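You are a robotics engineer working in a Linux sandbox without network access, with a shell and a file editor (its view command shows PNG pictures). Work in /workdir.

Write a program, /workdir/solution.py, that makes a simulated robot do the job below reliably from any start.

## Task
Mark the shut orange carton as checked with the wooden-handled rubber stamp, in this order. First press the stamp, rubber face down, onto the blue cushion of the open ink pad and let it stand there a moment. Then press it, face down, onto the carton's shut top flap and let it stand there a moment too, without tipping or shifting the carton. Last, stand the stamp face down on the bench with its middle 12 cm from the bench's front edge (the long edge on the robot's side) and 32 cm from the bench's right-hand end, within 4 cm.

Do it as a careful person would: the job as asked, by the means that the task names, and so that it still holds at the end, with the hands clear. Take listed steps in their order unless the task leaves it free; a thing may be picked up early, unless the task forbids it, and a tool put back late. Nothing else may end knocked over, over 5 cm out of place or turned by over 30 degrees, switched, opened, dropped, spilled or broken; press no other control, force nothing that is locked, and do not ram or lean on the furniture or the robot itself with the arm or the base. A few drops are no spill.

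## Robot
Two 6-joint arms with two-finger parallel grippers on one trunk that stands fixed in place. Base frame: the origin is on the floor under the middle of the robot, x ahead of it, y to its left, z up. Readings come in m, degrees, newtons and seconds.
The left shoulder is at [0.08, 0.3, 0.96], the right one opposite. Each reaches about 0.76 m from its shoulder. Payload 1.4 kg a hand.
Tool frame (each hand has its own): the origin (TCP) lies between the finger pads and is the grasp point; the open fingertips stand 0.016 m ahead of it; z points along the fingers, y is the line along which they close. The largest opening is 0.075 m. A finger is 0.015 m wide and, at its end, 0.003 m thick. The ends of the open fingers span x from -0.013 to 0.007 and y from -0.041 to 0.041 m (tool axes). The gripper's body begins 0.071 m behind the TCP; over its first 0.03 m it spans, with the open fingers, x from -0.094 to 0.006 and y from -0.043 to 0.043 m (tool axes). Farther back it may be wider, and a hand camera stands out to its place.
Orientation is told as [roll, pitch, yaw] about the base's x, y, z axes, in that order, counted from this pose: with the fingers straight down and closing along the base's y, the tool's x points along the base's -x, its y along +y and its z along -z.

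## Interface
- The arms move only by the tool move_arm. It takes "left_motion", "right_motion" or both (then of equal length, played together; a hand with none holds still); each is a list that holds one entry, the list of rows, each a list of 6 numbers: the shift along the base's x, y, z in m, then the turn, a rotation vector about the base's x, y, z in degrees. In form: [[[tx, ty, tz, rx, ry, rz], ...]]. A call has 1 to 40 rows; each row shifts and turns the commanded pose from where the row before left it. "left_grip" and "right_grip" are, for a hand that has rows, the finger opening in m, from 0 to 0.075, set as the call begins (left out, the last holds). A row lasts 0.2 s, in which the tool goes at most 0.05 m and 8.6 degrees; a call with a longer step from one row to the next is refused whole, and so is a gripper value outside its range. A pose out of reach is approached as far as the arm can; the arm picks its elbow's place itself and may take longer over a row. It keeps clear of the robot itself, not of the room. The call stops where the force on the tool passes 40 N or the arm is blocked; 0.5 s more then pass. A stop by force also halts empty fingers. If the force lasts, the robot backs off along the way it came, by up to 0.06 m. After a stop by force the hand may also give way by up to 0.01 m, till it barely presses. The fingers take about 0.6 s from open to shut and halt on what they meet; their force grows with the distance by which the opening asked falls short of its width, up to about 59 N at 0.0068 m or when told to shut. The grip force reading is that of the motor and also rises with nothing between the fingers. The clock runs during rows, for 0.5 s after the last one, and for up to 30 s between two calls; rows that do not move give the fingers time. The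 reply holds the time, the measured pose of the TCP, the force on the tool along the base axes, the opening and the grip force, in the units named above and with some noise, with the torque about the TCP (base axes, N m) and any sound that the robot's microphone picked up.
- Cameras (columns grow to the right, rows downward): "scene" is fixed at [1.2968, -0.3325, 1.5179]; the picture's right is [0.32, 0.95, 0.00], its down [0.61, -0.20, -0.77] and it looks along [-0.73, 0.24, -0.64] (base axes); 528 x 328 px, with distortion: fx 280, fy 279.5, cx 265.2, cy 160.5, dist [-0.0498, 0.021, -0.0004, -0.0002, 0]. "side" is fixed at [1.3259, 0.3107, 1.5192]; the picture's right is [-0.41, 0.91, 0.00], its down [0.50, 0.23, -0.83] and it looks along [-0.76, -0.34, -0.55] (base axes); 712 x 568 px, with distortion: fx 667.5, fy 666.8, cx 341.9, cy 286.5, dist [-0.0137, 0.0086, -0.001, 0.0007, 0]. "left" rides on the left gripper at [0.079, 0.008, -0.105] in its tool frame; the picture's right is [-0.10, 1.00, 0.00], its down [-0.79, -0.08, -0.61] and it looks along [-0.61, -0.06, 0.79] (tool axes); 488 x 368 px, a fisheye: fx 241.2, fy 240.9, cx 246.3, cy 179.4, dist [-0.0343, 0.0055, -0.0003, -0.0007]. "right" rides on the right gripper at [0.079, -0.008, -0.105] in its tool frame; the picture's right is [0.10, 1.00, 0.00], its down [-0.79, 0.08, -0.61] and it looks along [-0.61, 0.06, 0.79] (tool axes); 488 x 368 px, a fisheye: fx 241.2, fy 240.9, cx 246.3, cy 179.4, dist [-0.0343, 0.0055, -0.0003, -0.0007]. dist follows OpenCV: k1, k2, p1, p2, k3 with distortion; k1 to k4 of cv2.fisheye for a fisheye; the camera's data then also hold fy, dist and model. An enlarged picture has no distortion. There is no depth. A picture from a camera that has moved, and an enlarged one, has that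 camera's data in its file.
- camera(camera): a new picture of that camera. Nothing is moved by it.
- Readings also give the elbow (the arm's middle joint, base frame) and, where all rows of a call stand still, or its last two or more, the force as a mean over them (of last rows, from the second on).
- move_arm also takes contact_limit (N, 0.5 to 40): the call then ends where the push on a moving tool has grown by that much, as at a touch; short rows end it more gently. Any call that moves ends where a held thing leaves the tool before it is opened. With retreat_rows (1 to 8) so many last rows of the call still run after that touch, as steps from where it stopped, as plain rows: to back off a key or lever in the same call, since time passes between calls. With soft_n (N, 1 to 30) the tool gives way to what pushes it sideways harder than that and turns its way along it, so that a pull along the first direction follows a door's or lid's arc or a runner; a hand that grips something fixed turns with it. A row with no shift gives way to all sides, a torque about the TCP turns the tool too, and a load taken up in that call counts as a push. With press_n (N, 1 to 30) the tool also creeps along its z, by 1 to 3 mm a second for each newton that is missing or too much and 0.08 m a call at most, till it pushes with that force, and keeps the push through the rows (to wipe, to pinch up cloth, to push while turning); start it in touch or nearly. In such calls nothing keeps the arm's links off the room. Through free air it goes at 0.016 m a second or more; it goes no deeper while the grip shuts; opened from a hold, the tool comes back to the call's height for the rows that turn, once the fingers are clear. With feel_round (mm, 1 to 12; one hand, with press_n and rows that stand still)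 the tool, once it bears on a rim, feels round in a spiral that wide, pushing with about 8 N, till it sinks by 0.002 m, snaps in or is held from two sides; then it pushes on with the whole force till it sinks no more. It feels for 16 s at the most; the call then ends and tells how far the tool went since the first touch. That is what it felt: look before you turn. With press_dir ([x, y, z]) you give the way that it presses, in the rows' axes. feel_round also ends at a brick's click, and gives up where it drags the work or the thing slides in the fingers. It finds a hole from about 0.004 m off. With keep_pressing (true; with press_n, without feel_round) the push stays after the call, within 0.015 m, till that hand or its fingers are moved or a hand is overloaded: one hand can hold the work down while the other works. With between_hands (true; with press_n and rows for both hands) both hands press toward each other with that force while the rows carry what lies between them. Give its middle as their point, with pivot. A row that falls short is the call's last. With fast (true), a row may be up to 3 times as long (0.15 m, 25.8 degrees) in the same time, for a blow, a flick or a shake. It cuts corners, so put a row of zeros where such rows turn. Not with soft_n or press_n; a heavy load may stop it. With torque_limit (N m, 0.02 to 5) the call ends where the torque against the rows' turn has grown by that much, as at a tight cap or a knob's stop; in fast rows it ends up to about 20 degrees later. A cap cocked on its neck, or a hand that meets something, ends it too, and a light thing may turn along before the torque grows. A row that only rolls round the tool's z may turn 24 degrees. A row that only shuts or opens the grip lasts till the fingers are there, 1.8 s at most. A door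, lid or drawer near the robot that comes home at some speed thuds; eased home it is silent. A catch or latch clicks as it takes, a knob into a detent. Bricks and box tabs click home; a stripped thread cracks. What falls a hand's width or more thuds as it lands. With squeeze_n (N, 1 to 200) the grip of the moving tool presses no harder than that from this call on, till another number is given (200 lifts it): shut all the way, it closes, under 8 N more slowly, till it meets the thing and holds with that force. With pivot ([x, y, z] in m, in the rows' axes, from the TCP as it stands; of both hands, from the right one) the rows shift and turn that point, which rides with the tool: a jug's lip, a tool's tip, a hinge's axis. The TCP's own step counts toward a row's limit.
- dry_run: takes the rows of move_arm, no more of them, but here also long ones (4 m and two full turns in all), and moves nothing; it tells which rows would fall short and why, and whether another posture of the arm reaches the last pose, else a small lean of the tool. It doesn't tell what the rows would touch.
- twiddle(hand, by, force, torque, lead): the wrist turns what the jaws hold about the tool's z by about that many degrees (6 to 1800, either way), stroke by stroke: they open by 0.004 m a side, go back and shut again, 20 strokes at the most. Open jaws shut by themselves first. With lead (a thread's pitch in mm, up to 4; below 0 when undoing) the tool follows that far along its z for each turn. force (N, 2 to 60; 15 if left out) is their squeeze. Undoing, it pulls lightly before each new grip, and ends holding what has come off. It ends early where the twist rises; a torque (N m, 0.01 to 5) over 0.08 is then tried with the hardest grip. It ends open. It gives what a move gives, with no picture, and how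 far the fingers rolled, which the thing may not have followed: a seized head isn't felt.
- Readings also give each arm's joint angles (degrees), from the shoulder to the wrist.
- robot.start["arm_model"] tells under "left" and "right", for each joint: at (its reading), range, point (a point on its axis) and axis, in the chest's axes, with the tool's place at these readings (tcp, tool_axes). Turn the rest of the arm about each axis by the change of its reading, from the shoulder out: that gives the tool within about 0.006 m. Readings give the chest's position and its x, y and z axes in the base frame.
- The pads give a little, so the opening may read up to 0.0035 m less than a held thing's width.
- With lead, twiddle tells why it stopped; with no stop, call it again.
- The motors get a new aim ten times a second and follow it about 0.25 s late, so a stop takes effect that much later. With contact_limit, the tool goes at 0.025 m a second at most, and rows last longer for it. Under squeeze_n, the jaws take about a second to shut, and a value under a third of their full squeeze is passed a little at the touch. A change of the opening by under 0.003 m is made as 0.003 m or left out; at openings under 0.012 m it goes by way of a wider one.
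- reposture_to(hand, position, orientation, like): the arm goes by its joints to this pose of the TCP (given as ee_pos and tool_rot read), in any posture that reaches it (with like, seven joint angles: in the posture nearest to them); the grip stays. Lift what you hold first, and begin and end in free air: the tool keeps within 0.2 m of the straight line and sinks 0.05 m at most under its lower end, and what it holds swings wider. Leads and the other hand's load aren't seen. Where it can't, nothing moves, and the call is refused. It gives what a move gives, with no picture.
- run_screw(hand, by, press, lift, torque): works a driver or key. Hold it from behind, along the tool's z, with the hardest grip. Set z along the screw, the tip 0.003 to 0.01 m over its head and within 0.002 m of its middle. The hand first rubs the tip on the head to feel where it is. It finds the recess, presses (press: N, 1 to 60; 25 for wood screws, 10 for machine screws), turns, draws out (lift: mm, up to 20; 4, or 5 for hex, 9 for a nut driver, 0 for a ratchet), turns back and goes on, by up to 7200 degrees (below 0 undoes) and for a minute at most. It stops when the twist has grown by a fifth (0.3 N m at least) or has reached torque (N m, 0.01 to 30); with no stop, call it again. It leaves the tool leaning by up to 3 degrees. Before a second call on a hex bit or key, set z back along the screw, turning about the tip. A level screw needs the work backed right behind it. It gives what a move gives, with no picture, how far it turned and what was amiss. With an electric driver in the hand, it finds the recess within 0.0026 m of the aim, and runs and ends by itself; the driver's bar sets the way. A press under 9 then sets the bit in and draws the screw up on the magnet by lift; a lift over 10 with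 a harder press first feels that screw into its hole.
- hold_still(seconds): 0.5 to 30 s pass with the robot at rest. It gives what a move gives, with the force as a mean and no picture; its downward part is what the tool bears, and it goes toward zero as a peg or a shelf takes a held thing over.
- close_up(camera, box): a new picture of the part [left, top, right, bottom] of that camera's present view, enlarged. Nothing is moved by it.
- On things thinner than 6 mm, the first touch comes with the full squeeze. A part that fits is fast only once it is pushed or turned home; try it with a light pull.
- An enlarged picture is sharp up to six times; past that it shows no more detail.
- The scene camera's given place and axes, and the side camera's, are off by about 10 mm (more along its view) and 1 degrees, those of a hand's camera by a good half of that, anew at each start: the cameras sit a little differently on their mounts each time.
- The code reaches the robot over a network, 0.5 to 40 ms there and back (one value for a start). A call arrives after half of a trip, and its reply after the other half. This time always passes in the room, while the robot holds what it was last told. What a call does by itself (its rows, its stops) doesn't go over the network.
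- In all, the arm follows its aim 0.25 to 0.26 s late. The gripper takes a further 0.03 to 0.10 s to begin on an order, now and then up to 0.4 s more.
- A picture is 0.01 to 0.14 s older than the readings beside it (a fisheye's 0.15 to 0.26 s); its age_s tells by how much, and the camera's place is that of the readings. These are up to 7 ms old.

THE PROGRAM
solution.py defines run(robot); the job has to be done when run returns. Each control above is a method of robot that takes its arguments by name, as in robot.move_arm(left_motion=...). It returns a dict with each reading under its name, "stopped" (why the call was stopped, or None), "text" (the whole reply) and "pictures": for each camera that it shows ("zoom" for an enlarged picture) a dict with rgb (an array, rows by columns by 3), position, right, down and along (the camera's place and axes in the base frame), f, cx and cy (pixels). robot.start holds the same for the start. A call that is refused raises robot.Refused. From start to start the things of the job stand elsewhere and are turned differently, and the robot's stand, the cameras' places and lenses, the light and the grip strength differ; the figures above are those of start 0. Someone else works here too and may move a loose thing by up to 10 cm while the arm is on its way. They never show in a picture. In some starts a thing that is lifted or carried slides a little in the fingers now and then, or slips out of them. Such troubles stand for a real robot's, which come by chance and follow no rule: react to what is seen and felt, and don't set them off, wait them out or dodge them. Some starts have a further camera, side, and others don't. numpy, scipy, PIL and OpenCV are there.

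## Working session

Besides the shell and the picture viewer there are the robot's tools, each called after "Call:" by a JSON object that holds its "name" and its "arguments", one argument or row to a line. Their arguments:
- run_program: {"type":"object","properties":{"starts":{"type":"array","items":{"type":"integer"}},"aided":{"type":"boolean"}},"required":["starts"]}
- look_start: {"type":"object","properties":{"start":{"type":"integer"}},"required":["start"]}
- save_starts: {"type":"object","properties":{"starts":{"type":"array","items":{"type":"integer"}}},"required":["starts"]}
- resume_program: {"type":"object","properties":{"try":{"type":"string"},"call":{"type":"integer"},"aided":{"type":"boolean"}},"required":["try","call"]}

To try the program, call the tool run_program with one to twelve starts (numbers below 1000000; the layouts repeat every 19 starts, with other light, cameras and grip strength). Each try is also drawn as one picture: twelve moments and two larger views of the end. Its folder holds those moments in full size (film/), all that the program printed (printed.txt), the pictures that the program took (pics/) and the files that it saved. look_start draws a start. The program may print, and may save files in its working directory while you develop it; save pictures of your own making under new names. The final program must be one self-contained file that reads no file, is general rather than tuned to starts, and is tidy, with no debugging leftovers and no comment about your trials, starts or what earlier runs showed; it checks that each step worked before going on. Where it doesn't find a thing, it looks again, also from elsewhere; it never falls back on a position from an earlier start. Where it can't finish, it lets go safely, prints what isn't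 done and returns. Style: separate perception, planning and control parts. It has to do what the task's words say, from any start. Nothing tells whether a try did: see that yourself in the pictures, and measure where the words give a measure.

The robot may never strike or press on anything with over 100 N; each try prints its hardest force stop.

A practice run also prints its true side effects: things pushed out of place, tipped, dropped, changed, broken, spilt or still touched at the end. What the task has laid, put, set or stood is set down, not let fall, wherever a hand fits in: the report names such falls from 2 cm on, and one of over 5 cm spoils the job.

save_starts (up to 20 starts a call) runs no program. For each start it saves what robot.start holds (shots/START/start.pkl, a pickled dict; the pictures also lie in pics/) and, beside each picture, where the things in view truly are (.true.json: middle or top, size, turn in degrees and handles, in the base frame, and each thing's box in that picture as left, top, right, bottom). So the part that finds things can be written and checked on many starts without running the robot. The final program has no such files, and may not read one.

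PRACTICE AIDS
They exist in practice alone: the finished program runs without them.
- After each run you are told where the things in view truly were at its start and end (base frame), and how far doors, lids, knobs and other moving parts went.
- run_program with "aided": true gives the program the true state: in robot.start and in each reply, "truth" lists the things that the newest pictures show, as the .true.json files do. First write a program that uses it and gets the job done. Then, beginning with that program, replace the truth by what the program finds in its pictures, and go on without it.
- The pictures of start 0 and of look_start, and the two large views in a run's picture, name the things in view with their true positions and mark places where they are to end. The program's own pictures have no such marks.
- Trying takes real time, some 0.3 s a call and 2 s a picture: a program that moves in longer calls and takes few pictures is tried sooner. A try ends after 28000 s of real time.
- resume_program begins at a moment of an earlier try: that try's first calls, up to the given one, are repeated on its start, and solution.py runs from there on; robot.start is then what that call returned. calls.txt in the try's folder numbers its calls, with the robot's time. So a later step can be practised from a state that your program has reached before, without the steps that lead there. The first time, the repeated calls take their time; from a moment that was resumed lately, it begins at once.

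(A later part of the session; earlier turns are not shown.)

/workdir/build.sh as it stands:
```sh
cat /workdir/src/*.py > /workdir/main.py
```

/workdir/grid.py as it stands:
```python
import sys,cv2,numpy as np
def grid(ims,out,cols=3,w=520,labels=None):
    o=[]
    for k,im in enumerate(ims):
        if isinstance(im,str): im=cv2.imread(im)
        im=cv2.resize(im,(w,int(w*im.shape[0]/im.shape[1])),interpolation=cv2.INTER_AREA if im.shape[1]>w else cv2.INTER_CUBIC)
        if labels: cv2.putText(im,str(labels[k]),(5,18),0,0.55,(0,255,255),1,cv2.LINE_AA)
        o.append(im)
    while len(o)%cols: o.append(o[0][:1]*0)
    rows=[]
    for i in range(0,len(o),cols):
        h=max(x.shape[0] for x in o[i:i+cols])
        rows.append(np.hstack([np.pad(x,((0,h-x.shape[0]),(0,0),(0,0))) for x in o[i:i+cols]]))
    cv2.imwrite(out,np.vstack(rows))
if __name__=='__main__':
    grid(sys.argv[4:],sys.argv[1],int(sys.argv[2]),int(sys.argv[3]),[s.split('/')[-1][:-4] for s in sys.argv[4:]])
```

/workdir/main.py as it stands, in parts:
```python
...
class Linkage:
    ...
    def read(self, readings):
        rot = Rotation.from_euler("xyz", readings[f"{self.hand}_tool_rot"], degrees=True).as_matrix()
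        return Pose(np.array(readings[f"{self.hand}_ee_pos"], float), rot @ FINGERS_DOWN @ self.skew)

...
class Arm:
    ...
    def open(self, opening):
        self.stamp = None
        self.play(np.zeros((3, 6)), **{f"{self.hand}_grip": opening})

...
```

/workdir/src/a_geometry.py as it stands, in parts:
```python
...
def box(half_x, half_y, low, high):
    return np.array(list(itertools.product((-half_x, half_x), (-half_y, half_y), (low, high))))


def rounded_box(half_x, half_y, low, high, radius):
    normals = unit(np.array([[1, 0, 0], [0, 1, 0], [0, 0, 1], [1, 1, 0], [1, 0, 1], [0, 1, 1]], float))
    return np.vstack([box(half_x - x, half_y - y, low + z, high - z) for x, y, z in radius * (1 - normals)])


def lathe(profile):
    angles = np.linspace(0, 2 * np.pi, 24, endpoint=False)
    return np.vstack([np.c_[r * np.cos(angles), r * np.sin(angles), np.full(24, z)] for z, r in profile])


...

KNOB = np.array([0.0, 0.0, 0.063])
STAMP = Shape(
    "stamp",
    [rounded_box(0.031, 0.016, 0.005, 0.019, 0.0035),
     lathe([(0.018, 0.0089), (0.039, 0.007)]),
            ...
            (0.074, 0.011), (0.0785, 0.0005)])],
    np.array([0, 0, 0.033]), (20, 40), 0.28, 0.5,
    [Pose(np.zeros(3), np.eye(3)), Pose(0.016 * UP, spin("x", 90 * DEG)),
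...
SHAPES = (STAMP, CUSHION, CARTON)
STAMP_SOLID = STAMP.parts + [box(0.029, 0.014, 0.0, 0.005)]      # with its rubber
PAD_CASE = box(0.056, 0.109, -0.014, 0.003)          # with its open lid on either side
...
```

```bash
cd /workdir; cat src/d_control.py
```

```text
# ======================================================================================
# Control
# ======================================================================================

STIFFNESS = np.array([80.0, 80.0, 80.0, 10.0, 10.0, 10.0])            # of the joints, N m a radian
FRICTION = np.array([0.15, 0.45, 0.35, 0.35, 0.28, 0.28]) * DEG       # a joint trails its aim by this at least
ROW_SHIFT, ROW_TURN, MOST_ROWS = 0.045, 8 * DEG, 40
SQUEEZE, TOUCH = 40.0, 3.5                           # newtons
LET_GO = 0.052                                       # the opening that leaves the knob free
MOMENT = 2.0                                         # seconds
MOST_SETBACKS = 10

# Hand poses above all that stands on the bench: position, heading and tilt in degrees.
PARKED = {"left": ((0.27, 0.44, 1.07), 30, 20), "right": ((0.27, -0.44, 1.07), -30, 20)}
FACING_WALL = {"left": [((0.45, 0.18, 1.1), -20, 65), ((0.42, 0.33, 1.14), 5, 80), ((0.4, 0.1, 1.14), -45, 75)],
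               "right": [((0.42, -0.33, 1.12), -5, 65), ((0.45, -0.18, 1.14), 20, 80), ((0.38, -0.42, 1.14), -35, 75)]}
LOOKOUTS = {"left": [((0.34, 0.22, 1.07), -20, 14), ((0.4, 0.17, 1.11), -25, 27)],
            "right": [((0.3, -0.3, 1.07), 10, 14), ((0.35, -0.22, 1.11), 30, 25)]}
MORE_LOOKOUTS = {"left": [((0.38, 0.38, 1.1), 10, 22), ((0.46, 0.04, 1.12), -20, 35)],
                 "right": [((0.4, -0.36, 1.1), 15, 22), ((0.33, -0.04, 1.1), 35, 22)]}


class Setback(Exception):
    """A step went otherwise than meant. The job then looks round and goes on from what it finds."""


class Arm:
    """Moves one arm by its joint angles, and keeps track of what it was last told."""

    def __init__(self, robot, hand):
        self.robot, self.hand = robot, hand
        self.linkage = Linkage(robot.start, hand)
        self.readings = robot.start
        self.aim, self.aim_is_exact = self.joints, False
        self.stamp = None                            # a held stamp's pose in tool axes

    @property
    def tool(self):
        return self.linkage.read(self.readings)

    @property
    def joints(self):
        return self.linkage.solve(self.tool)

    @property
    def opening(self):
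        return self.readings[f"{self.hand}_gripper_width"]

    @property
    def face_height(self):
        return (self.tool @ self.stamp).pos[2]

    def posed(self, position, heading, tilt):
        return self.linkage.nearest(Pose(np.array(position), hand_axes(heading * DEG, tilt * DEG) @ self.linkage.skew))

    def picture(self, data):
        picture = Picture(data, self.tool @ self.linkage.mount, self.hand, self.tool)
        picture.hide(gripper_parts(self.opening), self.tool)
        return picture

    def look(self):
        return self.picture(self.robot.camera(camera=self.hand)["pictures"][self.hand])

    def check(self):
        stopped = self.readings["stopped"]
        if stopped:
            self.aim, self.aim_is_exact = self.joints, False
        if self.stamp is not None and self.opening < 0.01:
            self.stamp = None
            raise Setback("the stamp has slipped out of the fingers")
        if stopped:
            raise Setback(f"the {self.hand} arm was stopped: {stopped}")

    def play(self, rows, **options):
        for first in range(0, len(rows), MOST_ROWS):
            self.readings = self.robot.move_arm(
                **{f"{self.hand}_motion": [rows[first:first + MOST_ROWS].tolist()]}, **options)
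            self.check()

    def move(self, *waypoints, pace=1.0):
        """Pass through these joint angles, easing in and out."""
        def steps(joints):
            tools = self.linkage.tool(joints)
            return np.diff(tools.pos, axis=0), turn_vector(tools.rot[1:] @ np.swapaxes(tools.rot[:-1], 1, 2))

        corners = np.vstack([self.aim, *waypoints])
        path = np.linspace(corners[:-1], corners[1:], 20, axis=1).reshape(-1, 6)
        shifts, turns = steps(path)
        effort = np.hypot(np.linalg.norm(shifts, axis=1) / ROW_SHIFT, np.linalg.norm(turns, axis=1) / ROW_TURN)
        effort = np.r_[0, np.cumsum(effort + 1e-9)]
        phase = np.linspace(0, 1, 2 + int(1.5 * effort[-1] / pace))
        eased = effort[-1] * phase ** 2 * (3 - 2 * phase)
        shifts, turns = steps(np.array([np.interp(eased, effort, angles) for angles in path.T]).T)
        self.aim = corners[-1]
        self.play(np.vstack([np.c_[shifts, turns / DEG], np.zeros(6)]))

    def make_aim_exact(self):
        """Rows are steps from the robot's own aim, which only an absolute move makes known. For free air."""
        if not self.aim_is_exact:
            tool = self.linkage.tool(self.aim)
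            turned = Rotation.from_matrix(tool.rot @ self.linkage.skew.T @ FINGERS_DOWN).as_euler("xyz", degrees=True)
            self.readings = self.robot.reposture_to(hand=self.hand, position=tool.pos.tolist(), orientation=turned.tolist(),
                                                    like=np.insert(self.aim / DEG, 2, 0).tolist())
            self.aim_is_exact = True
            self.check()

    def lead(self, goal):
        """The aim that brings the joints to these angles against their friction."""
        way = np.sign(goal - self.joints)
        lag = np.clip(way * (self.aim - self.joints), FRICTION, 4 * FRICTION)
        return np.where(np.abs(goal - self.joints) > 0.07 * DEG, goal + way * lag, self.aim)

    def reach(self, tool, within=0.002, pace=0.3):
        """Bring the tool itself, not just its aim, to a pose close by."""
        goal = self.linkage.solve(tool)
        if (goal < self.linkage.low - 2 * DEG).any() or (goal > self.linkage.high).any():
            raise Setback(f"the {self.hand} arm can't reach far enough")
        for _ in range(3):
            miss = self.tool.inverse() @ tool
            if np.linalg.norm(miss.pos * [0.7, 1, 0.7]) < within and np.linalg.norm(turn_vector(miss.rot)) < DEG:
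                break
            self.move(self.lead(goal), pace=pace)

    def rise(self, height, pace=0.4):
        """Go straight up, as far as the arm's reach allows."""
        self.move(*self.linkage.nearest(self.tool.shifted(np.outer([0.3, 1], height * UP))), pace=pace)

    def open(self, opening):
        self.stamp = None
        self.play(np.zeros((3, 6)), **{f"{self.hand}_grip": opening})

    def shut(self):
        """Close the fingers. Their jolt frees the joints, so the aim is first set to where they are."""
        self.move(self.joints)
        self.play(np.zeros((8, 6)), **{f"{self.hand}_grip": 0.0}, squeeze_n=SQUEEZE)

    def wait(self, seconds):
        self.readings = self.robot.hold_still(seconds=seconds)
        self.check()

    def yielding(self):
        """The change of aim with which the stamp presses one newton harder straight down, and how far
        that would lower it in free air. Merely aiming lower would also shove it sideways."""
        rates = self.linkage.rise_rates(self.joints, self.stamp.pos)
        return -rates / STIFFNESS, (rates ** 2 / STIFFNESS).sum()

    def bears(self):
        """Whether the held stamp stands on something: it takes a light push without sinking."""
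        per_newton, give = self.yielding()
        start, force, step = self.face_height, 0.0, 0.004
        primed = self.lead(self.joints + 0.3 * per_newton) - 0.3 * per_newton
        while force < TOUCH:
            force = min(TOUCH, force + step / give)
            self.move(primed + force * per_newton, pace=0.2)
            if start - self.face_height > 0.0055:
                return False
            step *= 1.4
        return True

    def touch_down(self, tool, gap, deepest):
        """Lower the stamp from a gap above where this tool pose would set it, till it bears."""
        face = (tool @ self.stamp).pos[2]
        while gap > -deepest:
            self.reach(tool.shifted(gap * UP), pace=0.2)
            if self.bears():
                return
            gap = min(self.face_height - face + 0.001, gap - 0.003)
        raise Setback("there is nothing under the stamp")

    def press(self, force):
        """Press the standing stamp down for a moment, then ease off."""
        per_newton, _ = self.yielding()
        if force > TOUCH:
            self.move(self.aim + (force - TOUCH) * per_newton, pace=0.3)
            self.wait(MOMENT)
        self.move(self.joints + 0.4 * per_newton, pace=0.4)


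class Job:
    def __init__(self, robot):
        self.robot = robot
        self.arms = {hand: Arm(robot, hand) for hand in HANDS}
        self.linkages = [arm.linkage for arm in self.arms.values()]
        self.scene = Scene({}, USUAL_BENCH_HEIGHT)
        self.todo = [INK, MARK, PUT_AWAY]
        self.busy = None                             # the arm that holds the stamp or has its fingers round it

    @property
    def holding(self):
        return self.busy is not None and self.busy.stamp is not None

    # ---- getting about

    def travel(self, arm, goal):
        route = choose_route(self.scene, arm.linkage, arm.aim, goal, arm.opening, arm.stamp)
        arm.move(*route, pace=1.0 if arm.stamp is None else 0.7)

    def park(self, arm):
        goal = arm.posed(*PARKED[arm.hand])
        if np.abs(goal - arm.aim).max() > DEG:
            self.travel(arm, goal)
        arm.make_aim_exact()

    def withdraw(self):
        """Take the open hand away from the standing stamp."""
        arm, self.busy = self.busy, None
        arm.open(WIDE_OPEN)
        arm.move(*(arm.linkage.nearest(stand_off(arm.tool, share)) for share in (0.3, 0.7, 1.3)), pace=0.4)

    # ---- looking

    def calibrate(self, arm):
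        """Find from the fingertips where the hand's camera truly sits."""
        for pose in FACING_WALL[arm.hand]:
            self.travel(arm, arm.posed(*pose))
            uv, _ = arm.picture(self.robot.start["pictures"][arm.hand]).project(arm.tool.place(FINGERTIPS))
            data = self.zoom(arm.hand, uv.min(0) - [35, 45], uv.max(0) + [35, 50])
            mount = find_mount(Picture(data), arm.linkage.mount)
            if mount:
                arm.linkage.mount = mount
                return
        print(f"The {arm.hand} camera's place could not be checked.")

    def zoom(self, camera, top_left, bottom_right):
        box = [int(edge) for edge in (*top_left, *bottom_right)]
        return self.robot.close_up(camera=camera, box=box)["pictures"]["zoom"]

    def look_round(self, thorough):
        """Pictures of the whole bench from both hands and, with the arms parked, from the fixed cameras."""
        pictures = []
        for hand, arm in sorted(self.arms.items(), key=lambda entry: entry[1].aim_is_exact and self.parked(entry[1])):
            for pose in LOOKOUTS[hand] + MORE_LOOKOUTS[hand] * thorough:
                self.travel(arm, arm.posed(*pose))
                pictures.append(arm.look())
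                if arm.stamp is not None:
                    pictures[-1].hide(STAMP_SOLID, arm.tool @ arm.stamp)
            self.park(arm)
        for camera in sorted(set(self.robot.start["pictures"]) - set(HANDS)):
            whole = Picture(self.robot.start["pictures"][camera])
            uv = np.clip(whole.project(box(0.34, 0.4, 0.0, 0.2) + [0.54, 0.04, self.scene.height])[0], 0, whole.size - 1)
            pictures.append(Picture(self.zoom(camera, uv.min(0), uv.max(0))))
            for arm in self.arms.values():
                pictures[-1].hide_spheres(*arm.linkage.spheres(arm.joints, arm.opening, arm.stamp))
        return pictures

    def parked(self, arm):
        return np.abs(arm.posed(*PARKED[arm.hand]) - arm.aim).max() < DEG

    def survey(self):
        """Find the things and the bench's corner anew; if one is missing, look from more places."""
        shapes = [shape for shape in SHAPES if shape is not STAMP or not self.holding]
        for thorough in (False, True):
            pictures = self.look_round(thorough)
            groups = {shape: agreeing([sighting for picture in pictures
                                       for sighting in detect(picture, shape, self.scene.height)]) for shape in shapes}
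            missing = [shape.name for shape in shapes if len(groups[shape]) < (1 if thorough else 2)]
            if missing:
                continue
            things, height, skews = adjust(pictures, groups, self.scene.height, (1 if self.scene.corner else 3) * DEG)
            corner = self.scene.corner or find_corner(pictures, height, things[CARTON].pos)
            if corner:
                self.scene = Scene(things, height, corner, Clutter(pictures, height))
                for linkage in self.linkages:
                    linkage.skew = linkage.skew @ turn(skews[linkage.hand])
                return
            missing = ["bench's corner"]
        raise Setback(f"can't see the {' or the '.join(missing)}")

    def relocate(self, picture, shape, doubt):
        """Put a thing where a close picture shows it, which has to be about where it was."""
        was = self.scene.things[shape]
        seen = track(picture, shape, was, doubt, 1.5 * DEG, 6 * DEG)
        anchor = KNOB if shape is STAMP else np.zeros(3)
        if seen is None or np.linalg.norm(seen.place(anchor) - was.place(anchor)) > 0.035:
            raise Setback(f"the {shape.name} isn't where it was")
        tipped = turn_vector(seen.rot @ was.rot.T)
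        if np.linalg.norm(tipped[:2]) > 12 * DEG:
            raise Setback(f"the {shape.name} is askew")
        rot = spin("z", tipped[2]) @ was.rot
        self.scene.things[shape] = Pose(seen.place(anchor) - rot @ anchor, rot)

    def look_with_stamp(self, arm):
        """A picture with the held stamp masked out, once it has shown how the stamp now sits in the fingers."""
        picture = arm.look()
        expected = arm.tool @ arm.stamp
        seen = (track(picture, STAMP, expected, 0.004, 3 * DEG, 5 * DEG)
                or track(picture, STAMP, expected, 0.02, 25 * DEG, 40 * DEG))
        if seen is None:
            raise Setback("the stamp can't be made out in the fingers")
        arm.stamp = arm.tool.inverse() @ seen
        picture.hide(STAMP_SOLID, seen)
        return picture

    def go_and_see(self, arm, near, shape):
        """Go near a tool pose to where the hand's camera has a good view of a thing."""
        corners = np.vstack(shape.parts)
        points = self.scene.things[shape].place(corners[corners[:, 2] > -0.01][::1 + len(corners) // 30])
        picture = arm.picture(self.robot.start["pictures"][arm.hand])
        if arm.stamp is not None:
            picture.hide(STAMP_SOLID, arm.tool @ arm.stamp)
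        self.travel(arm, choose_viewpoint(self.scene, arm.linkage, near, points, picture, arm.opening, arm.stamp))
        self.relocate(arm.look() if arm.stamp is None else self.look_with_stamp(arm), shape, 0.012)

    # ---- handling the stamp

    def approach(self, arm, tool):
        """Bring the open fingers round the knob, by sight."""
        from_knob = tool.shifted(-self.scene.things[STAMP].place(KNOB))

        def goal():
            return from_knob.shifted(self.scene.things[STAMP].place(KNOB))

        self.go_and_see(arm, tool, STAMP)
        arm.reach(stand_off(goal()), within=0.006, pace=0.5)
        self.relocate(arm.look(), STAMP, 0.006)
        self.busy = arm
        arm.reach(goal())
        self.relocate(arm.look(), STAMP, 0.004)
        return goal()

    def take(self):
        """Grasp the stamp's knob in the way that suits the stations ahead, and lift it."""
        stamp, arm = self.scene.things[STAMP], self.busy
        present = arm and (arm.linkage, tools_at(stamp.place(KNOB), arm.tool.rot))
        choice = choose_grasp(self.scene, self.todo, self.linkages, present)
        if choice is None:
            raise Setback("no grasp leads on from where the stamp is")
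        linkage, tool, _ = choice
        if not (arm and linkage is arm.linkage and np.allclose(tool.rot, arm.tool.rot)):
            if arm:
                self.withdraw()
            if arm and linkage is not arm.linkage:
                self.park(arm)
            arm = self.arms[linkage.hand]
            tool = self.approach(arm, tool)
        arm.reach(tool, within=0.0015)
        before = arm.tool.inverse() @ self.scene.things[STAMP]
        arm.shut()
        if abs(arm.opening - KNOB_WIDTH) > 0.007:
            raise Setback("the fingers have missed the knob")
        arm.stamp = before.shifted([0, -before.place(KNOB)[1], 0])
        del self.scene.things[STAMP]
        arm.rise(0.045)
        self.look_with_stamp(arm)

    def line_up(self, arm, station, stamp):
        """Hold the stamp level a little above its place, by sight. Returns the tool pose that would set it down."""
        turned = stamp.yaw - station.place(self.scene).yaw

        def goal():
            place = station.place(self.scene) if station.thing else stamp
            return level_pose(place.pos, place.yaw + turned if station.thing else stamp.yaw) @ arm.stamp.inverse()

        if station.thing:
            self.go_and_see(arm, goal(), station.thing)
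        else:
            self.travel(arm, arm.linkage.nearest(goal().shifted(0.05 * UP)))
        for _ in range(4):
            before = goal()
            arm.reach(before.shifted(0.025 * UP), within=0.004, pace=0.4)
            picture = self.look_with_stamp(arm)
            if station.thing:
                self.relocate(picture, station.thing, 0.005)
            change = before.inverse() @ goal()
            if np.linalg.norm(change.pos) < 0.008 and np.linalg.norm(turn_vector(change.rot)) < 6 * DEG:
                return goal()
        raise Setback("the stamp won't come to rest over its place")

    def put(self):
        """Stand the held stamp at the next station, or on a free spot for another grasp, and let go of it."""
        arm = self.busy
        choice = choose_placing(self.scene, self.todo, self.linkages, arm.linkage, arm.stamp)
        if choice is None:
            raise Setback("the stamp can't be stood anywhere with this grasp")
        station, stamp, _ = choice
        tool = self.line_up(arm, station, stamp)
        arm.touch_down(tool, *((0.004, 0.012) if station.thing else (0.012, 0.03)))
        arm.press(station.force)
        self.scene.things[STAMP] = level_pose((arm.tool @ arm.stamp).pos, (arm.tool @ arm.stamp).yaw)
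        arm.open(LET_GO)
        arm.wait(MOMENT)
        self.relocate(arm.look(), STAMP, 0.004)
        if station is not RELAY:
            if np.linalg.norm((self.scene.things[STAMP].pos - station.place(self.scene).pos)[:2]) > station.leeway:
                print(f"Once more, as the stamp stands off the middle: {station.task}.")
            else:
                self.todo.remove(station)

    # ---- the whole

    def get_clear(self):
        """Out of whatever a setback has left the hand in."""
        if self.holding:
            self.busy.rise(0.05)
        elif self.busy:
            self.withdraw()

    def check_result(self):
        self.withdraw()
        self.survey()
        stamp = self.scene.things[STAMP]
        miss = np.linalg.norm((stamp.pos - PUT_AWAY.place(self.scene).pos)[:2])
        if stamp.lean > 10 * DEG or miss > PUT_AWAY.leeway:
            self.todo.append(PUT_AWAY)

    def run(self):
        for hand, arm in self.arms.items():
            arm.rise(0.14, pace=0.8)
            self.calibrate(arm)
            self.park(arm)
        for _ in range(MOST_SETBACKS):
            try:
                self.get_clear()
                self.survey()
                for _ in range(8):
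                    if not self.holding:
                        self.take()
                    self.put()
                    if not self.todo:
                        self.check_result()
                    if not self.todo:
                        print("The carton is stamped, and the stamp stands at its place.")
                        return
            except Setback as setback:
                print(f"Setback: {setback}.")
        print("Not done: " + "; ".join(station.task for station in self.todo) + ".")


def run(robot):
    Job(robot).run()
```

```bash
cd /workdir; cat devrun.py; echo ------; cat ov.py; echo ------; cat tsnap.py; echo -----; cat solution.py; echo ----; cat calls.py; ls runs
```

```text
"""Development wrapper: logs calls, prints beliefs against the truth (aided)."""
import pickle, time, traceback, numpy as np, cv2
import main as m
np.set_printoptions(precision=1,suppress=True,linewidth=170)
class Tap:
    def __init__(s,robot): s._r=robot; s.start=robot.start; s.Refused=robot.Refused; s.log=[]; s.truth=None; s.n=0; s.t=0
    def __getattr__(s,name):
        f=getattr(s._r,name)
        def g(**k):
            r=f(**k); s.n+=1; s.log.append((name,k,r)); s.t=r.get('time_s',s.t)
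            if r.get('stopped'): print('   STOPPED',s.n,r['stopped'])
            for line in r['text'].split('\n'):
                if 'sound' in line.lower() or 'heard' in line.lower(): print('   SOUND',s.n,line[:150])
            if r.get('truth') and r.get('pictures'): s.truth=r['truth']
            return r
        return g
def tr(tap,name,key):
    T=tap.truth; T=T.get('things',[]) if isinstance(T,dict) else (T or [])
    for t in T:
        if t['name']==name and key in t: return t
def run(robot,save=True):
    tap=Tap(robot); job=m.Job(tap); marks=[]
    def say(*a): print(f'[{tap.n:3d} {tap.t:5.1f}]',*a)
    def wrap(owner,name,after):
        f=getattr(owner,name)
        def g(*a,**k):
            r=f(*a,**k); after(r,*a,**k); return r
        setattr(owner,name,g)
    def desc(L,t): return f"{L.hand} tilt {np.degrees(np.arccos(-t.rot[2,2])):.0f} q {np.round(L.solve(t)/m.DEG)}"
    wrap(m,'choose_grasp',lambda r,*a:say('grasp',r and (desc(r[0],r[1]),round(float(r[2]),1))))
    wrap(m,'choose_placing',lambda r,sc,st,Ls,L,ih:say('placing',r and (r[0].task[:9],100*r[1].pos,desc(L,r[1]@ih.inverse()),round(float(r[2]),1))))
    def on_track(r,pic,shape,guess,*a):
        marks.append(dict(n=tap.n,shape=shape.name,guess=(guess.pos,guess.rot),cam=(pic.pose.pos,pic.pose.rot),tool=(pic.tool.pos,pic.tool.rot),hidden=np.packbits(pic.hidden),seen=r and (r.pos,r.rot),args=a))
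        if r is None: say('  track',shape.name,'NONE'); return
        o=m.outline_of(pic,shape,pic.patches_at(shape,r,3)); x=''
        t=tr(tap,*{'stamp':('rubber stamp','centre'),'ink pad':('ink pad','top'),'carton':('fan carton','centre')}[shape.name])
        if t:
            c=r.place({'stamp':[0,0,.039],'ink pad':[0,0,0],'carton':[0,0,-.095]}[shape.name])
            x=f"| vs truth {1000*(c-t.get('centre',t.get('top')))} yaw {(r.yaw/m.DEG-t['yaw']+90)%180-90:.0f} truetilt {t.get('tilt')}"
        say('  track',shape.name,'d',1000*(r.pos-guess.pos),'rot',m.turn_vector(r.rot@guess.rot.T)/m.DEG,'lean',round(r.lean/m.DEG,1),'sc',o and round(float(o.score(r)),2),x)
    wrap(m,'track',on_track)
    def on_survey(r,j):
        sc=j.scene; say('survey h',round(sc.height,4),'corner',1000*sc.corner.pos[:2],round(sc.corner.yaw/m.DEG,1),{s.name:(1000*p.pos[:2],round(p.yaw/m.DEG),round(p.lean/m.DEG)) for s,p in sc.things.items()},[m.turn_vector(L.skew)/m.DEG for L in j.linkages])
    wrap(m.Job,'survey',on_survey)
    wrap(m,'agreeing',lambda r,*a:len(r)<3 and say('few sightings',len(r),r and r[0].outline.shape.name))
    wrap(m,'find_mount',lambda r,p,g:say('mount',r and 1000*(r.pos-g.pos)))
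    f=m.Arm.bears
    def bears(a):
        p=a.tool@a.stamp; r=f(a); q=a.tool@a.stamp; say('  bears',r,'from',1000*p.pos,'lean',round(p.lean/m.DEG,1),'moved',1000*(q.pos-p.pos),a.readings[a.hand+'_force']); return r
    m.Arm.bears=bears
    w=m.Arm.wait
    def wait(a,s):
        w(a,s); say('  wait F',a.readings.get(a.hand+'_mean force'),'tcp',1000*a.tool.pos,'w',a.opening)
    m.Arm.wait=wait
    wrap(m.Arm,'shut',lambda r,a:say('  shut',a.opening,a.readings[a.hand+'_gripper_force'],'knob in tool',1000*a.tool.local(job.scene.things[m.STAMP].place(m.KNOB))))
    t0=time.process_time()
    try: job.run()
    except Exception: traceback.print_exc(); print(traceback.format_exc())
    say('END cpu',round(time.process_time()-t0,1))
    if save: pickle.dump(dict(start=robot.start,log=tap.log,marks=marks),open('log.pkl','wb'))
------
"""overlay of tracks: ov.py run [from to]"""
import sys,pickle,numpy as np,cv2, main as m
from grid import grid
def load(run): return pickle.load(open(f'{run}/log.pkl','rb'))
def pic_of(D,k):
    data=list(D['log'][k['n']-1][2]['pictures'].values())[0]; P=m.Picture(data,m.Pose(*k['cam']),'left',m.Pose(*k['tool']))
    P.hidden=np.unpackbits(k['hidden'])[:P.hidden.size].reshape(P.hidden.shape); return P
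SH={s.name:s for s in m.SHAPES}
if __name__=='__main__':
    D=load(sys.argv[1]); ims={}
    lo,hi=(int(sys.argv[2]),int(sys.argv[3])) if len(sys.argv)>2 else (0,999)
    for k in D['marks']:
        if not lo<=k['n']<=hi: continue
        P=pic_of(D,k); sh=SH[k['shape']]
        im=ims.setdefault(k['n'],cv2.resize(P.rgb[:,:,::-1],None,fx=2,fy=2,interpolation=cv2.INTER_CUBIC))
        pose=m.Pose(*(k['seen'] or k['guess']))
        for part in sh.parts:
            loc=P.pose.local(pose.place(part)); ring=loc[cv2.convexHull((loc[:,:2]/loc[:,2:]).astype(np.float32),returnPoints=False)[:,0]]
            ring=np.linspace(ring,np.roll(ring,-1,0),6,axis=1).reshape(-1,3)
            cv2.polylines(im,[np.rint(2*P.pixels(ring)[0]+.5).astype(np.int32)],True,(0,255,0) if k['seen'] else (0,0,255),1)
        p=P.patches_at(sh,pose,3).astype(np.uint8); e=cv2.resize(p,None,fx=2,fy=2,interpolation=0); e=(e-cv2.erode(e,np.ones((3,3),np.uint8)))>0; im[e]=(255,0,255)
    L=list(ims.items())[:12]
    grid([v[:480,170:810] for _,v in L],'v/a.png',3,560,[str(n) for n,_ in L])
------
import sys,time,numpy as np,cv2, main as m
from ov import load,pic_of
from grid import grid
np.set_printoptions(precision=1,suppress=True,linewidth=190)
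def truth_at(D,n,name,key):
    T=D['log'][n-1][2].get('truth') or []; T=T.get('things',[]) if isinstance(T,dict) else T
    for t in T:
        if t['name']==name and key in t: return t
def draw(P,pose):
    im=cv2.resize(P.rgb[:,:,::-1],None,fx=3,fy=3,interpolation=cv2.INTER_CUBIC); pts,n=m.stamp_contour(P,pose); uv=P.project(pose.place(pts))[0]
    off,cl=m.nearest_edges(P,uv,n,1.5)
    for p,o,c in zip(uv,off,cl): cv2.circle(im,tuple(np.rint(3*p+1).astype(int)),1,(0,255,0) if c>.5 and abs(o)<1 else (0,0,255),-1)
    c=3*P.project(pose.place([0,0,.04]))[0]; x0=int(np.clip(c[0]-230,0,1000)); y0=int(np.clip(c[1]-230,0,600)); return im[y0:y0+460,x0:x0+460]
if __name__=='__main__':
  ims=[];lab=[]
  for run in sys.argv[1:]:
    D=load(run); done=set(); last=None
    for k in D['marks']:
        if k['shape']!='stamp' or k['n'] in done or k['n']>110: continue
        done.add(k['n']); P=pic_of(D,k); g=m.Pose(*k['guess']); held=D['log'][k['n']-2][2]['left_gripper_width']<.04
        if held and last is not None: g=P.tool@last
        t0=time.time(); r,sc=m.snap_stamp(P,g,.005,3*m.DEG,6*m.DEG); dt=time.time()-t0
        last=P.tool.inverse()@r if held else None
        t=truth_at(D,k['n'],'rubber stamp','centre')
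        print(k['n'],held,'sc %.2f'%sc,'err',1000*(r.place([0,0,.039])-t['centre']),'yaw %.1f'%((r.yaw/m.DEG-t['yaw']+90)%180-90),'lean %.1f'%(r.lean/m.DEG),t['tilt'],'knob',1000*P.tool.local(r.place(m.KNOB)),'face',1000*P.tool.local(r.pos),'%.2f'%dt)
        ims.append(draw(P,r)); lab.append(str(k['n']))
  grid(ims[:24],'v/a.png',6,330,lab[:24])
-----
import sys; sys.path.insert(0,'/workdir')
from devrun import run, m
m.INK.force=16; m.MARK.force=16; m.MOMENT=4
----
import sys,pickle,numpy as np, main as m
np.set_printoptions(precision=1,suppress=True,linewidth=190)
D=pickle.load(open(f'{sys.argv[1]}/log.pkl','rb')); lo,hi=int(sys.argv[2]),int(sys.argv[3])
for n,(name,k,r) in enumerate(D['log'],1):
    if lo<=n<=hi:
        h='right' if 'right_motion' in k or k.get('hand')=='right' or (len(sys.argv)>4) else 'left'
        if h+'_ee_pos' not in r: print(n,name,k); continue
        rows=np.array(k.get(h+'_motion',[[[0]*6]])[0]); s=rows.sum(0)
        print(n,name,len(rows),1000*s[:3],s[3:],k.get(h+'_grip',''),'->',r['time_s'],1000*np.array(r[h+'_ee_pos']),r[h+'_tool_rot'],r[h+'_joint angles'],r[h+'_force'],r[h+'_gripper_width'],r['stopped'] or '')
002_start0
003_start0
004_start0
005_start1
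005_start11
005_start2
005_start4
005_start5
005_start6
007_start11
007_start14
007_start8
008_start0
009_start0
010_start15
```

```bash
cd /workdir; python - <<'E'
import re
s=open('src/a_geometry.py').read()
old=s[s.index('    [rounded_box(0.031, 0.016, 0.005'):s.index('    np.array([0, 0, 0.033])')]
new='''    [rounded_box(0.031, 0.016, 0.004, 0.018, 0.003),
     lathe([(0.017, 0.0088), (0.037, 0.0072)]),
     lathe([(0.037, 0.0072), (0.044, 0.0093), (0.049, 0.012), (0.056, 0.0147), (0.059, 0.0156), (0.062, 0.0159),
            (0.068, 0.0152), (0.071, 0.0139), (0.0735, 0.0115), (0.076, 0.0072), (0.0785, 0.0005)])],
'''
s=s.replace(old,new).replace('box(0.029, 0.014, 0.0, 0.005)','box(0.0285, 0.0135, 0.0, 0.004)').replace('KNOB = np.array([0.0, 0.0, 0.063])','KNOB = np.array([0.0, 0.0, 0.0625])')
open('src/a_geometry.py','w').write(s)
E
sh build.sh; python tsnap.py runs/010_start15 runs/008_start0
```

```text
24 False sc 0.43 err [ 4.7 -4.1 -2.2] yaw 0.9 lean 6.7 0 knob [37.1 -0.2 51.9] face [ 72.5  -3.7 103.3] 0.04
26 False sc 0.70 err [ 5.1 -0.7 -5.2] yaw -0.2 lean 0.4 0 knob [13.9  2.1 65.4] face [68.1  2.  96.6] 0.04
28 False sc 0.68 err [ 5.3 -3.1 -4.9] yaw -4.0 lean 1.4 0 knob [-4.3 -3.9  6.5] face [50.7 -3.7 36.1] 0.03
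33 True sc 0.73 err [ 6.1 -2.  -4.3] yaw -0.6 lean 3.7 1 knob [-7.9 -0.5  5.5] face [47.4  0.2 34.7] 0.03
35 True sc 0.77 err [ 4.6 -5.5 -2.8] yaw -2.5 lean 0.8 2 knob [-7.8 -0.4  5.2] face [47.6  0.3 34.1] 0.03
37 True sc 0.74 err [ 4.6 -5.9 -2.7] yaw -2.4 lean 2.0 1 knob [-7.9 -0.3  5.2] face [47.5  0.3 34.2] 0.04
63 True sc 0.76 err [ 4.1 -5.9 -3.6] yaw -3.4 lean 1.5 2 knob [-7.9 -0.4  5.2] face [47.7  0.4 33.9] 0.03
65 True sc 0.78 err [ 4.7 -4.7 -2. ] yaw -3.1 lean 0.6 3 knob [-7.8 -0.5  5.1] face [47.7  0.5 33.9] 0.04
91 True sc 0.74 err [ 4.7 -4.2 -2.9] yaw -4.9 lean 0.5 3 knob [-7.8 -0.3  5.2] face [47.7  0.5 34. ] 0.03
93 True sc 0.76 err [ 5.1 -5.4 -2.6] yaw -3.5 lean 3.3 5 knob [-7.8 -0.4  5.4] face [47.6  0.6 34.3] 0.03
108 True sc 0.74 err [ 5.9 -4.7 -3. ] yaw -3.8 lean 2.7 5 knob [-7.9 -0.4  5.6] face [47.5  0.5 34.5] 0.04
24 False sc 0.70 err [ 3.6  1.2 -3.5] yaw -0.2 lean 0.5 0 knob [29.2  2.7 48.4] face [69.1  3.6 96.5] 0.04
26 False sc 0.74 err [ 4.3  1.3 -2.5] yaw 0.1 lean 0.5 0 knob [13.   1.7 67.4] face [ 60.2   2.1 108.2] 0.03
29 False sc 0.63 err [ 5.   1.8 -3.3] yaw 0.1 lean 1.3 0 knob [-6.  -0.1  8.3] face [40.9  0.3 49.6] 0.03
32 True sc 0.62 err [ 5.3  2.3 -2.8] yaw 0.2 lean 4.7 5 knob [-4.9 -0.4  7.2] face [41.9  4.  48.3] 0.03
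34 True sc 0.69 err [ 1.  -3.1 -2.6] yaw -0.1 lean 1.8 3 knob [-5.3 -0.8  7.5] face [41.8  4.1 48.3] 0.03
38 True sc 0.70 err [ 0.2 -7.  -0.8] yaw -0.3 lean 0.5 2 knob [-5.2 -0.8  7.4] face [41.6  4.1 48.6] 0.03
55 False sc 0.69 err [-0.2 -5.5 -1.5] yaw -0.6 lean 0.8 0 knob [-5.2 -0.9  7.3] face [40.3  4.6 49.8] 0.04
60 True sc 0.58 err [ 0.6 -9.4 -3.8] yaw 0.3 lean 4.1 3 knob [-4.3 -0.5  5.3] face [41.5  5.7 47.4] 0.04
62 True sc 0.70 err [6.1 1.4 0.8] yaw 0.3 lean 1.7 1 knob [-3.3 -0.7  0.3] face [41.3  5.8 43.5] 0.03
64 True sc 0.66 err [ 5.1 -0.1  0.1] yaw 0.4 lean 0.5 2 knob [-3.4 -0.6  0.6] face [40.9  5.7 44.2] 0.03
81 False sc 0.70 err [5.9 0.6 0.7] yaw 0.7 lean 1.0 0 knob [-3.3 -1.6  0.6] face [42.   6.1 43. ] 0.04
86 True sc 0.59 err [ 8.4  0.5 -1.5] yaw 0.8 lean 1.6 0 knob [-3.8 -0.1  1.3] face [40.9  7.  44.3] 0.03
89 True sc 0.81 err [ 2.7 -3.6 -2.8] yaw 0.7 lean 2.1 4 knob [-3.2 -0.7 -2.5] face [41.6  6.7 40.5] 0.04
102 False sc 0.75 err [ 2.4 -4.7 -2.9] yaw -0.2 lean 1.2 0 knob [-2.   0.3 -2.9] face [41.7  7.1 41.3] 0.03
```

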